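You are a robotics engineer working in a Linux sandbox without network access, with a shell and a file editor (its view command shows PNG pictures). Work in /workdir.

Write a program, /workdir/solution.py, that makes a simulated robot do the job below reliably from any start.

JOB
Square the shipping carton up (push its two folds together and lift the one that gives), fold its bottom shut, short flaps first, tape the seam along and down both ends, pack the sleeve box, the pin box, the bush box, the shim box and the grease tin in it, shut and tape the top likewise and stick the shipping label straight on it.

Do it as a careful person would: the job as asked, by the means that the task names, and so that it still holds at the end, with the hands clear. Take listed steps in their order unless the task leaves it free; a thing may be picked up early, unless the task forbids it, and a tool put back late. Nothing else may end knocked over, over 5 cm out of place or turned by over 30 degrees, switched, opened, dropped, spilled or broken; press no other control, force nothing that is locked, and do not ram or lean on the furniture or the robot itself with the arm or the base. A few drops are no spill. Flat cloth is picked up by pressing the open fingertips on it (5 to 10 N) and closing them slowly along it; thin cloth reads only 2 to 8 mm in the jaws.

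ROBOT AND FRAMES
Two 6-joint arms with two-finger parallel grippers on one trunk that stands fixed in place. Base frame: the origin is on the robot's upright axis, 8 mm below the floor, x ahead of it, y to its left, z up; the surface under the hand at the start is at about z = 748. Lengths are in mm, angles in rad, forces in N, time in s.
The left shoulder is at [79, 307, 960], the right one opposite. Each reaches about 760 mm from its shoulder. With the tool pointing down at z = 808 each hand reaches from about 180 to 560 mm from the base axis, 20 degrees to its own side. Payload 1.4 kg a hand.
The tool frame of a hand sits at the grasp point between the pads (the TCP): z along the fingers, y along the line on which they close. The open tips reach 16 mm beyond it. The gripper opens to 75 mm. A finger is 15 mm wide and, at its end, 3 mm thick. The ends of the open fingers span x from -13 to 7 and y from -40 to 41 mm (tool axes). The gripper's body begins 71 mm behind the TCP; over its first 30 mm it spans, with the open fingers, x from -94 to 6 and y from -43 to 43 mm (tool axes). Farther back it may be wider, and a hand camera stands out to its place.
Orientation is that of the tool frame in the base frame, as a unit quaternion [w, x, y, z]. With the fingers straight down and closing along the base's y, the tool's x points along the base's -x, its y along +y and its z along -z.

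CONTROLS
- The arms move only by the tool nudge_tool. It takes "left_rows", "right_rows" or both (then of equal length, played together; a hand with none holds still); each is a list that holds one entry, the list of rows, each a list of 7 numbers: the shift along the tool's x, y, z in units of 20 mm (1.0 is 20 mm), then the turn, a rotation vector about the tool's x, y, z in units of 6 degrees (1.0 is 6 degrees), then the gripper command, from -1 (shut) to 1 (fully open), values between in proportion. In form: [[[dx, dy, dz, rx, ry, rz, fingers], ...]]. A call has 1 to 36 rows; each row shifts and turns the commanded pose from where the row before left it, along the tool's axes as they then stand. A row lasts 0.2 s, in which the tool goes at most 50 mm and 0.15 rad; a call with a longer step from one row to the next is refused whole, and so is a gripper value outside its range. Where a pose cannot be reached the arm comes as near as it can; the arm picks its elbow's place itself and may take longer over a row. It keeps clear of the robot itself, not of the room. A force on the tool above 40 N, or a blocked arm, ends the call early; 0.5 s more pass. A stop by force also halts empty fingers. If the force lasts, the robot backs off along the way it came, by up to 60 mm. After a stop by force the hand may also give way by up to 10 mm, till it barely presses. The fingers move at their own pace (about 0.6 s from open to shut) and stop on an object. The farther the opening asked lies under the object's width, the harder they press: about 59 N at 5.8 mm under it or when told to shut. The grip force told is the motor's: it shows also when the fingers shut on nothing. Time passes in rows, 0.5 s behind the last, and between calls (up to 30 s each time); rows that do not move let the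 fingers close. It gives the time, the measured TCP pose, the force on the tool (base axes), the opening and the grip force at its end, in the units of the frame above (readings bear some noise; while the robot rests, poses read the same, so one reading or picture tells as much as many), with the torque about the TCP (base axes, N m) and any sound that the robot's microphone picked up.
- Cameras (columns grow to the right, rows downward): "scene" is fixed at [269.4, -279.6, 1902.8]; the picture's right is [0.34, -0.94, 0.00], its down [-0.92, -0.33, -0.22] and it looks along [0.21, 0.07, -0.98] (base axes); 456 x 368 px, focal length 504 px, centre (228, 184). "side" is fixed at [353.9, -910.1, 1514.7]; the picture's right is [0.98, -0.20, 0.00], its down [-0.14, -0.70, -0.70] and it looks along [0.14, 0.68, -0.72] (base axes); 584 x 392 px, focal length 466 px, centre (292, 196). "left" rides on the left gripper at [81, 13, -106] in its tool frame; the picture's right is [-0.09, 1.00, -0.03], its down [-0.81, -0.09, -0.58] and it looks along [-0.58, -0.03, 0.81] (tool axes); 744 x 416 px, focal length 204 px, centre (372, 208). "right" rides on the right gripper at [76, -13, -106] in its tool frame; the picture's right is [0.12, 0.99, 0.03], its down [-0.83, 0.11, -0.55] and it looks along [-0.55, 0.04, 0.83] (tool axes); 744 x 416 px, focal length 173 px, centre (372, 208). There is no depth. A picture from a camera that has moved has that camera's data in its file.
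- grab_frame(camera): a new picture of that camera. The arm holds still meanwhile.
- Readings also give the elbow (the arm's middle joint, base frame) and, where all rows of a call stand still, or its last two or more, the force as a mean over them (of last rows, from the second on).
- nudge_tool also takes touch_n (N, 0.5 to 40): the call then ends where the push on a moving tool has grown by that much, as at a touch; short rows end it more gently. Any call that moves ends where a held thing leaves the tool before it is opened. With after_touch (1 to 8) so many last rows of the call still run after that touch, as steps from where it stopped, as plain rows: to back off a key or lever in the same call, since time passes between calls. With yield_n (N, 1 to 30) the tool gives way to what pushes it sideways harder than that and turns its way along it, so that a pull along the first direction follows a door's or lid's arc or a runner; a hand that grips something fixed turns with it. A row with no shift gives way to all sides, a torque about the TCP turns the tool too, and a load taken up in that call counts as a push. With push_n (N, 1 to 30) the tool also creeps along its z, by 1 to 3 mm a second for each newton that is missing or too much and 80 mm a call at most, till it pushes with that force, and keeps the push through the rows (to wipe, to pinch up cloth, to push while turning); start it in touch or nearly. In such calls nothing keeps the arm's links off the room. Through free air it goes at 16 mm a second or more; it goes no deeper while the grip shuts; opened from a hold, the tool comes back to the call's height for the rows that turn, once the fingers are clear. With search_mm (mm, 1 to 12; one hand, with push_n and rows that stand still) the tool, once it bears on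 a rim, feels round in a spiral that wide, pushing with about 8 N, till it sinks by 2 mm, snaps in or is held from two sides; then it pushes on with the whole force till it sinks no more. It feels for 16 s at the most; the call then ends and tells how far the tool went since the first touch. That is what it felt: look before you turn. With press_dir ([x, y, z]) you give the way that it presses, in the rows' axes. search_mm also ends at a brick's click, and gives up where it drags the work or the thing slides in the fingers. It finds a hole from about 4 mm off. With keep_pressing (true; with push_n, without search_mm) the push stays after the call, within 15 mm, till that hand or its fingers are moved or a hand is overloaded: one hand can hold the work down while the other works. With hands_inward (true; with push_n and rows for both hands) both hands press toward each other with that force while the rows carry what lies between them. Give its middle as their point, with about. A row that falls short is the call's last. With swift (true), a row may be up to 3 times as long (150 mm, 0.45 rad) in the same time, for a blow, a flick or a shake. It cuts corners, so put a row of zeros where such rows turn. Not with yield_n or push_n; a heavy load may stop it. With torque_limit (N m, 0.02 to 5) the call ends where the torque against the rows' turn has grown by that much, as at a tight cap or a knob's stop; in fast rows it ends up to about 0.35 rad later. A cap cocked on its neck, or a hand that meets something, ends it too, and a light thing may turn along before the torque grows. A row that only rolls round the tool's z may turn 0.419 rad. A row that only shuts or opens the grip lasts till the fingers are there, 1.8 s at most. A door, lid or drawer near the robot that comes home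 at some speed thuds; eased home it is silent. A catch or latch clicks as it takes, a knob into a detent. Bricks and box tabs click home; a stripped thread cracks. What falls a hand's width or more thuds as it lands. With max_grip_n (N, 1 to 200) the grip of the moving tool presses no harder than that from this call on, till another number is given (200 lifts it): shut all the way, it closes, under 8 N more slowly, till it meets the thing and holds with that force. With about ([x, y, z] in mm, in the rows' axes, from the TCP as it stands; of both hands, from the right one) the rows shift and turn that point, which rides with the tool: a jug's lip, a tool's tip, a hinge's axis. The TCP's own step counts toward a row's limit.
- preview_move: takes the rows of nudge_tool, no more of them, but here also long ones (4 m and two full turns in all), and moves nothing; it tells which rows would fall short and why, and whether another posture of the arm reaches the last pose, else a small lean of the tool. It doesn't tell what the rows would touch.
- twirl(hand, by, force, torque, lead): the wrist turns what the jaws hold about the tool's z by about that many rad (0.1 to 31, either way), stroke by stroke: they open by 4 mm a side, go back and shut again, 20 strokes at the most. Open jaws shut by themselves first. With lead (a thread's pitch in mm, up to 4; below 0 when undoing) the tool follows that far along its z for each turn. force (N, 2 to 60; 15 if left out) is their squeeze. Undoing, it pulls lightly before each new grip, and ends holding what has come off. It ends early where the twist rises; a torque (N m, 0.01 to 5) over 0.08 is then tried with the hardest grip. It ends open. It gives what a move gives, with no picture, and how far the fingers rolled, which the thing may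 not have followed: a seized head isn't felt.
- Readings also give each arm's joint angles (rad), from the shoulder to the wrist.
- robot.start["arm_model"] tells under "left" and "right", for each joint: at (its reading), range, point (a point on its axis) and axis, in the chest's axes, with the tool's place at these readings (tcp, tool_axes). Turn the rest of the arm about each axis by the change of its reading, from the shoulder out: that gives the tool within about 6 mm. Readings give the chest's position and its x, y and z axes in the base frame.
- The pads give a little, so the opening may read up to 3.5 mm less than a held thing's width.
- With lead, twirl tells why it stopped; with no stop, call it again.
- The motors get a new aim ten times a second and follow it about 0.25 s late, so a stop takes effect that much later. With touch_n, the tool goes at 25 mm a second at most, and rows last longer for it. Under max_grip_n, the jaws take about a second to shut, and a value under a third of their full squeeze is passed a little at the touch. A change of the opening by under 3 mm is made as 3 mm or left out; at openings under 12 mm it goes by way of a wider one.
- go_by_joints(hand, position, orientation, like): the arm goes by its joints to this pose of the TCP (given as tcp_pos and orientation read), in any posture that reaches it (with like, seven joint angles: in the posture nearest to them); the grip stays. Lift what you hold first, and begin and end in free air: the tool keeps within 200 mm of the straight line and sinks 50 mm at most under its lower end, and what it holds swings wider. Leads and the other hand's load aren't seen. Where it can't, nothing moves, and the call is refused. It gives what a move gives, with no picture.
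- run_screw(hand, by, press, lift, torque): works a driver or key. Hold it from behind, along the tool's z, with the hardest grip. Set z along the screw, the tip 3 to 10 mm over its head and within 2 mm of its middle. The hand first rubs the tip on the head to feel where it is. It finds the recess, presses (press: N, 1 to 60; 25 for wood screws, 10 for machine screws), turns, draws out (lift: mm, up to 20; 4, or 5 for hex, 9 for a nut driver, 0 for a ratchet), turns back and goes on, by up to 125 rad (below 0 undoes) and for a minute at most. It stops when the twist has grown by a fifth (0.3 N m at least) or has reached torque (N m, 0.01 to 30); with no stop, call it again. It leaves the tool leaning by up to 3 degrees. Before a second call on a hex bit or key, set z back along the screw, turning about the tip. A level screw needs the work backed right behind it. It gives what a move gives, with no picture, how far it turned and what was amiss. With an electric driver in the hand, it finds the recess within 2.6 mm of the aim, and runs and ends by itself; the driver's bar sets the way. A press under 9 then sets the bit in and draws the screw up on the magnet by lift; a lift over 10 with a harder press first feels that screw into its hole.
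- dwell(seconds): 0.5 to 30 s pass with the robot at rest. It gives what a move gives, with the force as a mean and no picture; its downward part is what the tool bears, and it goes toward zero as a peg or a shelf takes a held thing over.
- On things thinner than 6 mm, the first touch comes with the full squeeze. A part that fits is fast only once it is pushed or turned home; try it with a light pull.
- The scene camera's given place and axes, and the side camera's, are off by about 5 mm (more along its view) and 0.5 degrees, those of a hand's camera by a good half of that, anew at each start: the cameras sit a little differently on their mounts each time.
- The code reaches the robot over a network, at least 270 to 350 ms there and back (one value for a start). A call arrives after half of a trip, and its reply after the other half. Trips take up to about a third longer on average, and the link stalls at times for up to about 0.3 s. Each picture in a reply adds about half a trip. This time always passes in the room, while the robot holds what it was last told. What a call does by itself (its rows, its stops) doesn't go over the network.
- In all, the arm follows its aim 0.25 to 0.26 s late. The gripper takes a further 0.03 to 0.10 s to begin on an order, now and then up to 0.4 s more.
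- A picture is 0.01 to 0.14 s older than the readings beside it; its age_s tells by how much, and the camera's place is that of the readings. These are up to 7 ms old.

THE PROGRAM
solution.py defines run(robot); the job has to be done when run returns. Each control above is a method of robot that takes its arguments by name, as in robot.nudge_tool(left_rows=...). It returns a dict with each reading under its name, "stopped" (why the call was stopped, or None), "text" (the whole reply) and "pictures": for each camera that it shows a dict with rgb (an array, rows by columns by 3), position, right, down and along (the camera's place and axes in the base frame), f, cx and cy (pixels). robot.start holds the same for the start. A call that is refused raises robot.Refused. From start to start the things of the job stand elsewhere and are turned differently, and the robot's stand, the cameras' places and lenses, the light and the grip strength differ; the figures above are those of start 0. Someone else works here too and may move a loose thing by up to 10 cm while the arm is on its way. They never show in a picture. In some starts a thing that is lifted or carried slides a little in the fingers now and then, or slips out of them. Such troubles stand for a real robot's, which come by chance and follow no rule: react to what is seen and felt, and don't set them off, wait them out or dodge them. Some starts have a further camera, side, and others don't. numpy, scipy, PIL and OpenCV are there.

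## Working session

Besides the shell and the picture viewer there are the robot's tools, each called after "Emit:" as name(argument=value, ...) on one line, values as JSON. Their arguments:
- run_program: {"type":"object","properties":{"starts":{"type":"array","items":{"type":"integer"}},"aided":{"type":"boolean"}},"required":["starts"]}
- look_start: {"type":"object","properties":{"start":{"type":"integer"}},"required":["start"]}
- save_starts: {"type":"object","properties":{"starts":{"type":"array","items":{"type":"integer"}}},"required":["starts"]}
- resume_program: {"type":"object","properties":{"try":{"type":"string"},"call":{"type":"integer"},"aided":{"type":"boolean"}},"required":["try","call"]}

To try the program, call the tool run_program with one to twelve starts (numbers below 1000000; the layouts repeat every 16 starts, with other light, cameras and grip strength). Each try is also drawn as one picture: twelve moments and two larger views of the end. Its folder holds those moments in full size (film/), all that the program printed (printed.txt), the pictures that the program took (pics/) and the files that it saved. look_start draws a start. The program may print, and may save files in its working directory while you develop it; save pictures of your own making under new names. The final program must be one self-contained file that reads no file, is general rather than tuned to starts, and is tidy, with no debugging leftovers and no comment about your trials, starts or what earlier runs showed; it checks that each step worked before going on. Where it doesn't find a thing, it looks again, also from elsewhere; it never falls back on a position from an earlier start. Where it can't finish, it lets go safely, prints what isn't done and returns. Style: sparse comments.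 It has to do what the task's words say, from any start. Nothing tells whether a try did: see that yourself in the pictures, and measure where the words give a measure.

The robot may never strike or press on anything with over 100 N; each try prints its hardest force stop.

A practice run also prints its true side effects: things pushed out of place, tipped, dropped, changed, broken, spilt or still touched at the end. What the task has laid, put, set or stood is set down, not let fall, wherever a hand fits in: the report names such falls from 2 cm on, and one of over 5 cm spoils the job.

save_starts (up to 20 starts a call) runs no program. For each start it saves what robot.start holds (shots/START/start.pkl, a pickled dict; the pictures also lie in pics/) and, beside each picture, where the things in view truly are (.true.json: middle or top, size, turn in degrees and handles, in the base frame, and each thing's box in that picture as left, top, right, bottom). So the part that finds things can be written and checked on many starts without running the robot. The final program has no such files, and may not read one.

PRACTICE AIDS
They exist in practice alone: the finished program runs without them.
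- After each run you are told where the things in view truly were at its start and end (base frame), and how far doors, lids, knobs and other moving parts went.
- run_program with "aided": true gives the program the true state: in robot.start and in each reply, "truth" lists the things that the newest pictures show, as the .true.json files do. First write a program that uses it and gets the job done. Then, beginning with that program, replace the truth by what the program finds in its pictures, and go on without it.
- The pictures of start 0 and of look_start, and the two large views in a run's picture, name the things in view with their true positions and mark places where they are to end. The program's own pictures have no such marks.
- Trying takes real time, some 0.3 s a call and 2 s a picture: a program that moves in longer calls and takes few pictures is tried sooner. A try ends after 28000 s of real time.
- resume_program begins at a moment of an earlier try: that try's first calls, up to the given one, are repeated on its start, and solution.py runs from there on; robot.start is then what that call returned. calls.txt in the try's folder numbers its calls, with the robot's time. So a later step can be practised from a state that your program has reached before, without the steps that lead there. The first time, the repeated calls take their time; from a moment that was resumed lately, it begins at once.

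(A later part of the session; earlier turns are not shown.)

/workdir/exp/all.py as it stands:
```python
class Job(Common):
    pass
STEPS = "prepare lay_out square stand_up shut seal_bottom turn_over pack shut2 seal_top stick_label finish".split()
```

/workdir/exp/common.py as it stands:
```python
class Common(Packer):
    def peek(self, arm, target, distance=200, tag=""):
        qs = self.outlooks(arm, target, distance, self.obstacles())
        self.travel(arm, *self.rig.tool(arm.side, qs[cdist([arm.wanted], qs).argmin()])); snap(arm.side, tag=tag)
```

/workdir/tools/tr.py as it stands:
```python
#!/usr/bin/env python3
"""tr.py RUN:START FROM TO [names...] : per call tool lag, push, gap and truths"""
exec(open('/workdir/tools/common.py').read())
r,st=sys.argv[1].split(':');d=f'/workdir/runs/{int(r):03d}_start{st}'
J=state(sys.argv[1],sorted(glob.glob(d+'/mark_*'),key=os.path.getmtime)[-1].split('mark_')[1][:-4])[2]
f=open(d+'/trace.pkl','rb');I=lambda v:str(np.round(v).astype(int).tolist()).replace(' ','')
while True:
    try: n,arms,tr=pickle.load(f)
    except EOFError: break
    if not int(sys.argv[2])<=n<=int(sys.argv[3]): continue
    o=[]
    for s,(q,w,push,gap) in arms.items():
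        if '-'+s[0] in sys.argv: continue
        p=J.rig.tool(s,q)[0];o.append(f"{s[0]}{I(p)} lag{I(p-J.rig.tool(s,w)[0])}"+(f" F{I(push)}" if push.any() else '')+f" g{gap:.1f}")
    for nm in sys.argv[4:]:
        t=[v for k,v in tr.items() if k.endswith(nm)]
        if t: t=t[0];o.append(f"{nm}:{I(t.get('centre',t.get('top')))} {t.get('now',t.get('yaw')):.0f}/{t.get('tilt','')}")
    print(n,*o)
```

Emit:
resume_program(try="086_start33", call=72, aided=true)

```text
start 33: the program ran to its end; ended at 1910 s after 812 calls; force stops 0; side effects: none; picture: runs/088_start33/film.png
truly, at the start (base frame, mm): sleeve box middle [451.0, 171.0, 749.0], turned -138.0 degrees; shipping carton inside top [348.0, -187.0, 814.0], turned -102.0 degrees; pin box middle [298.0, 66.0, 749.0], turned 98.0 degrees; bush box middle [386.0, -1.0, 751.0], turned -170.0 degrees; shim box middle [313.0, 209.0, 748.0], turned -15.0 degrees; grease tin middle [382.0, 96.0, 751.0], turned 0.0 degrees; shipping label middle [517.0, 45.0, 810.0], turned -87.0 degrees; shipping carton left bottom flap middle [315.0, -144.0, 744.0], turned to 0.0 degrees (shut 90.0, open 0.0); shipping carton front bottom flap middle [304.0, -178.0, 737.0], turned to 0.0 degrees (shut 90.0, open 0.0); shipping carton left wall middle [396.0, -161.0, 744.0], turned to 2.0 degrees (shut 90.0, open 0.0); shipping carton back bottom flap middle [274.0, -325.0, 746.0], turned to 0.0 degrees (shut 90.0, open 0.0); shipping carton left top flap middle [477.0, -178.0, 744.0], turned to 0.0 degrees (shut 90.0, open 0.0); shipping carton front top flap middle [473.0, -213.0, 737.0], turned to 0.0 degrees (shut 90.0, open 0.0); shipping carton back wall middle [359.0, -342.0, 746.0], turned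 to 178.0 degrees (shut 90.0, open 0.0); shipping carton right bottom flap middle [271.0, -360.0, 740.0], turned to -0.0 degrees (shut 90.0, open 0.0); shipping carton right wall middle [351.0, -377.0, 740.0], turned to 2.0 degrees (shut 90.0, open 0.0)
truly, at the end (base frame, mm): shipping carton middle [520.0, -151.0, 785.0], turned -49.0 degrees; sleeve box middle [433.0, -170.0, 756.0], turned 130.0 degrees; shipping carton inside top [462.0, -201.0, 743.0], turned -49.0 degrees; pin box middle [499.0, -239.0, 757.0], turned -49.0 degrees; bush box middle [429.0, -165.0, 787.0], turned 130.0 degrees; shim box middle [505.0, -252.0, 784.0], turned 131.0 degrees; grease tin middle [466.0, -210.0, 786.0], turned 163.0 degrees; shipping label middle [490.0, -173.0, 835.0], turned -140.0 degrees; shipping carton back top flap middle [434.0, -227.0, 833.0], turned to 90.1 degrees (shut 90.0, open 0.0); shipping carton back wall middle [405.0, -252.0, 785.0], turned to 90.8 degrees (shut 90.0, open 0.0); red tape gun middle [401.0, -567.0, 764.0], turned 28.0 degrees; shipping carton right top flap middle [510.0, -258.0, 829.0], turned to 90.0 degrees (shut 90.0, open 0.0); shipping carton left top flap middle [415.0, -145.0, 829.0], turned to 90.0 degrees (shut 90.0, open 0.0); shipping carton right wall middle [535.0, -287.0, 785.0], turned to 89.2 degrees (shut 90.0, open 0.0); shipping carton back bottom flap middle [434.0, -227.0, 737.0], turned to 90.0 degrees (shut 90.0, open 0.0); shipping carton front top flap middle [491.0, -176.0, 833.0], turned to 90.3 degrees (shut 90.0, open 0.0)
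truly, parts that move: shipping carton left bottom flap turns from 90 (shut) to 0 (open) degrees: 0 at the start, -0.6 to 150.7 on the way, 89.7 at the end; shipping carton front bottom flap turns from 90 (shut) to 0 (open) degrees: 0 at the start, 0 to 90.3 on the way, 90 at the end; shipping carton left wall turns from 90 (shut) to 0 (open) degrees: 2 at the start, 2 to 92.4 on the way, 89.2 at the end; shipping carton back bottom flap turns from 90 (shut) to 0 (open) degrees: 0 at the start, -0.7 to 90.4 on the way, 90 at the end; shipping carton left top flap turns from 90 (shut) to 0 (open) degrees: 0 at the start, -1.2 to 109.1 on the way, 90 at the end; shipping carton front top flap turns from 90 (shut) to 0 (open) degrees: 0 at the start, -0.6 to 90.3 on the way, 90.3 at the end; shipping carton back wall turns from 90 (shut) to 0 (open) degrees: 178 at the start, 45 to 178 on the way, 90.8 at the end; shipping carton right bottom flap turns from 90 (shut) to 0 (open) degrees: -0 at the start, -0 to 151 on the way, 89.7 at the end
```

```bash
cd /workdir; ./ls_ | cut -c1-900; ./lg | sed -n '1,/== square/p' | cut -c1-130 | head -60
```

```text
#### 088_start33 site [45.  -0.7  0. ] 0.71 SHORT 106  row 2 (row 2: the arm would meet the robot's body; short by 10.0 mm and 0.017 rad) SHORT 145  row 3 (row 3: the arm would meet the robot's body; short by 17.0 mm and 0.052 rad) SHORT 184  row 2 (row 2: the arm would meet the robot's body; short by 11.0 mm and 0.035 rad) SHORT 222  row 4 (row 4: the arm would meet the robot's body; short by 12.0 mm and 0.035 rad) square@317 stand_up@332 shut@374 seal_bottom@450...............(snap) site [ 10.  -62.5   3.5] 0.67 turn_over@500 pack@704 shut2@757 seal_top@837.................(snap) stick_label@883 finish@884 
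#### 088_start33
site [45.  -0.7  0. ] 0.71
slide the carton [15. 10.  0.] 1.0 
dragged [-13.6  -2.2  -2.9]
dragged [-2.3 -0.8 -3. ]
dragged [ 0.8 -0.5 -2.8]
watch [ 406.7 -278.7  745.8] [-0.1  0.2] 0.3 2.0 [-0.  0. -0. -0.] [0.97, 0.93] w=2.0 in [392, -188, 814, -102] tilt 0
move the tape gun [  31.     0.     0.     0.  -141.6    0. ] 0.91 
  hover 0.43 [-1.   1.1  0. ]
  down [-2.6  0.3 -0.1]
  took -0.2 [ 1.4 -0.1 -0.2] [19.5  1.9 23.5] tilt 0
  seat [-0.  -2.3  0.3] 0.24
  put [-0.1  0.5 -0.5]
square the carton [ 12.1  30.4  -3.1 -26.5  44.5   8.3  -0.7] 0.82 
SHORT 106  row 2 (row 2: the arm would meet the robot's body; short by 10.0 mm and 0.017 rad)
  pin 9.474776348054547 [-3.2  2.5 10.6] w=2.0 in [392, -188, 814, -102] tilt 0
pin0 [-0.8  4.1 -1.7]
  pin 4.575365547097135 [-2.  -2.4  0.2] w=2.0 in [396, -190, 814, -102] tilt 0
step -1.7
pin0 [-0.7  3.9 -2.2]
  pin 3.428756031164312 [-2.7 -2.6 -0.3] w=2.0 in [400, -193, 814, -102] tilt 0
step -1.2
pin0 [-1.3  3.9 -2.8]
  pin 2.2599194891089383 [-3.3 -0.4 -1.6] w=2.0 in [402, -194, 814, -102] tilt 0
step -1.5
pin0 [-1.3  3.9 -3.5]
  pin 1.3566956334087763 [-4.7  0.3 -3.1] w=2.0 in [405, -193, 814, -104] tilt 0
step -2.0
watch [ 415.3 -286.4  746.1] [ 8.6 -7.7] -2.3 2.2 [-0.  0. -0. -0.] [0.98, 0.95, 0.95, 0.95, 0.17, 0.02] w=2.0 in [406, -193, 814,
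square the carton [ 15.5  32.3  -2.5 -28.5  48.8   3.8   7.5] 0.91 
SHORT 145  row 3 (row 3: the arm would meet the robot's body; short by 17.0 mm and 0.052 rad)
  pin 9.226365142621376 [-2.5 -3.8  9.9] w=2.0 in [406, -193, 814, -104] tilt 0
pin0 [-0.5  5.  -0.9]
  pin 5.383918375128701 [-2.5 -1.9  0.5] w=2.0 in [408, -194, 814, -104] tilt 0
step -0.9
pin0 [-0.2  4.7 -1.1]
  pin 3.4386061527891343 [-3.8 -0.2 -0.8] w=2.0 in [411, -195, 814, -104] tilt 0
step -1.2
pin0 [-1.7  4.6 -0.3]
  pin 2.708089437795138 [-3.9  1.2 -1.8] w=2.0 in [415, -195, 814, -105] tilt 0
step -1.2
pin0 [-0.7  4.8 -0.3]
  pin 8.078887929620237 [-2.3 -1.9  4. ] w=2.0 in [418, -199, 814, -105] tilt 0
step 5.5
watch [ 425.6 -293.6  745.8] [10.3 -7.2] -1.6 1.9 [-0.  0. -0. -0.] [0.99, 0.96, 0.96, 0.96, 0.14, 0.1] w=2.0 in [418, -199, 814, 
square the carton [ 16.   36.3  -1.  -27.2  45.9   6.9   7.9] 0.94 
SHORT 184  row 2 (row 2: the arm would meet the robot's body; short by 11.0 mm and 0.035 rad)
  pin 9.041782962942193 [-3.   1.4 10.2] w=2.0 in [418, -199, 814, -105] tilt 0
pin0 [-1.4  4.3 -1.3]
  pin 4.17982521517888 [-2.7 -0.3  0.3] w=2.0 in [420, -200, 814, -105] tilt 0
step -1.7
pin0 [-0.3  4.1 -1.7]
  pin 4.343904647448198 [-3.7 -0.  -0.9] w=2.0 in [423, -201, 814, -106] tilt 0
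step -1.9
pin0 [-1.8  5.  -3.5]
  pin 2.166284185992936 [-3.1 -1.2 -1.6] w=2.0 in [428, -204, 814, -106] tilt 0
step -1.6
pin0 [-0.7  3.6 -2. ]
  pin 1.9315597064496615 [-3.  -2.  -2.6] w=2.0 in [431, -206, 814, -107] tilt 0
step -1.6
```

```bash
cd /workdir && ./lg | sed -n '1,/== square/p' | cut -c1-120 | sed 's/\(\.[0-9]\)[0-9]\{6,\}/\1/; s/ tilt 0//' | tail -n +74; tools/tr.py 88:33 104 111 -r
```

```text
pin0 [-1.4  3.9 -3.6]
  pin 1.7 [-2.9 -0.2 -2.5] w=2.0 in [444, -213, 814, -108]
step -0.9
watch [ 447.2 -310.5  746.1] [ 11.2 -10.6] -1.8 2.1 [-0.  0. -0. -0.] [0.94, 0.92, 0.92, 0.91, 0.16, 0.0] w=2.0 in [444,
square the carton [ 16.   36.3  -4.1 -27.2  45.9   6.9   7.9] 0.93 
  pin 9.5 [-3.9  1.5  5.3] w=2.0 in [444, -212, 814, -108]
pin0 [-1.6  3.4 -2.8]
  pin 4.0 [-4.1 -0.5 -0.2] w=2.0 in [446, -215, 814, -108]
step 3.2
scoop1 [1.5 3.  0.1] w=2.0 in [446, -215, 814, -108]
   8 -0.3 [ 6.1  1.4 -8.7] w=5.0 in [446, -215, 814, -108]
   18 0.1 [10.5  3.7 -9.3] w=13.4 in [447, -215, 814, -107]
   31 0.3 [16.1  4.4 -8.5] w=24.6 in [447, -215, 814, -107]
   49 0.3 [12.2  2.8 -7.7] w=41.5 in [448, -215, 814, -107]
   72 0.3 [ 9.6  1.  -5.7] w=64.7 in [448, -215, 814, -107]
   80 0.4 [ 8.3  0.5 -4.4] w=73.9 in [448, -215, 814, -107]
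watch [ 454.9 -300.8  777.7] [ 1.1 -8.4] 1.7 27.3 [-0.  0. -0. -0.] [0.78, 0.75, 0.74, 0.74, 0.42, 0.01] w=27.2 in [447,
square the carton [  1.8  41.4  -5.7 -28.   44.8  -5.    0. ] 0.93 
  pin 5.5 [-4.3 -0.7  1. ] w=26.4 in [449, -216, 814, -106]
scoop1 [-7.5 -1.1 -8.3] w=26.4 in [449, -216, 814, -106]
   39 0.3 [ 2.7 -2.6 -5.8] w=38.0 in [449, -216, 814, -106]
   60 0.3 [ 4.6 -1.8 -6.3] w=56.7 in [450, -216, 814, -106]
   86 0.5 [ 7.2 -2.1 -5. ] w=82.8 in [450, -216, 814, -106]
   122 0.5 [ 4.9  2.2 -3.7] w=120.1 in [450, -216, 814, -106]
   146 -0.3 [15.2  4.3 11. ] w=135.0 in [451, -215, 814, -106]
watch [ 481.8 -233.9  818.2] [5.6 1.7] 1.0 91.7 [-0. -0. -0. -0.] [0.64, 0.61, 0.06, 0.06, 0.12, 0.61] w=91.9 in [451, -
== square call 317 t 623 
104 l[265,-181,778] lag[-2,3,-3] g0.0
105 l[269,-182,754] lag[-2,3,10] g0.0
106 l[268,-182,753] lag[-3,3,8] F[1,0,-12] g0.0
107 l[268,-183,755] lag[0,-1,2] g0.0
108 l[268,-183,755] lag[0,-1,2] g0.0
109 l[283,-188,761] lag[0,0,-1] g0.0
110 l[295,-190,761] lag[-2,1,-2] g0.0
111 l[298,-193,758] lag[1,-2,5] g0.0
```

```bash
cd /workdir && wc -l src/*.py exp/all.py exp/common.py
```

```text
   128 src/base.py
   117 src/dbg.py
   212 src/handle.py
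   626 src/job.py
   201 src/motion.py
   231 src/plan.py
   140 src/sight.py
   280 src/things.py
   256 src/vision.py
     3 exp/all.py
     4 exp/common.py
  2198 total
```

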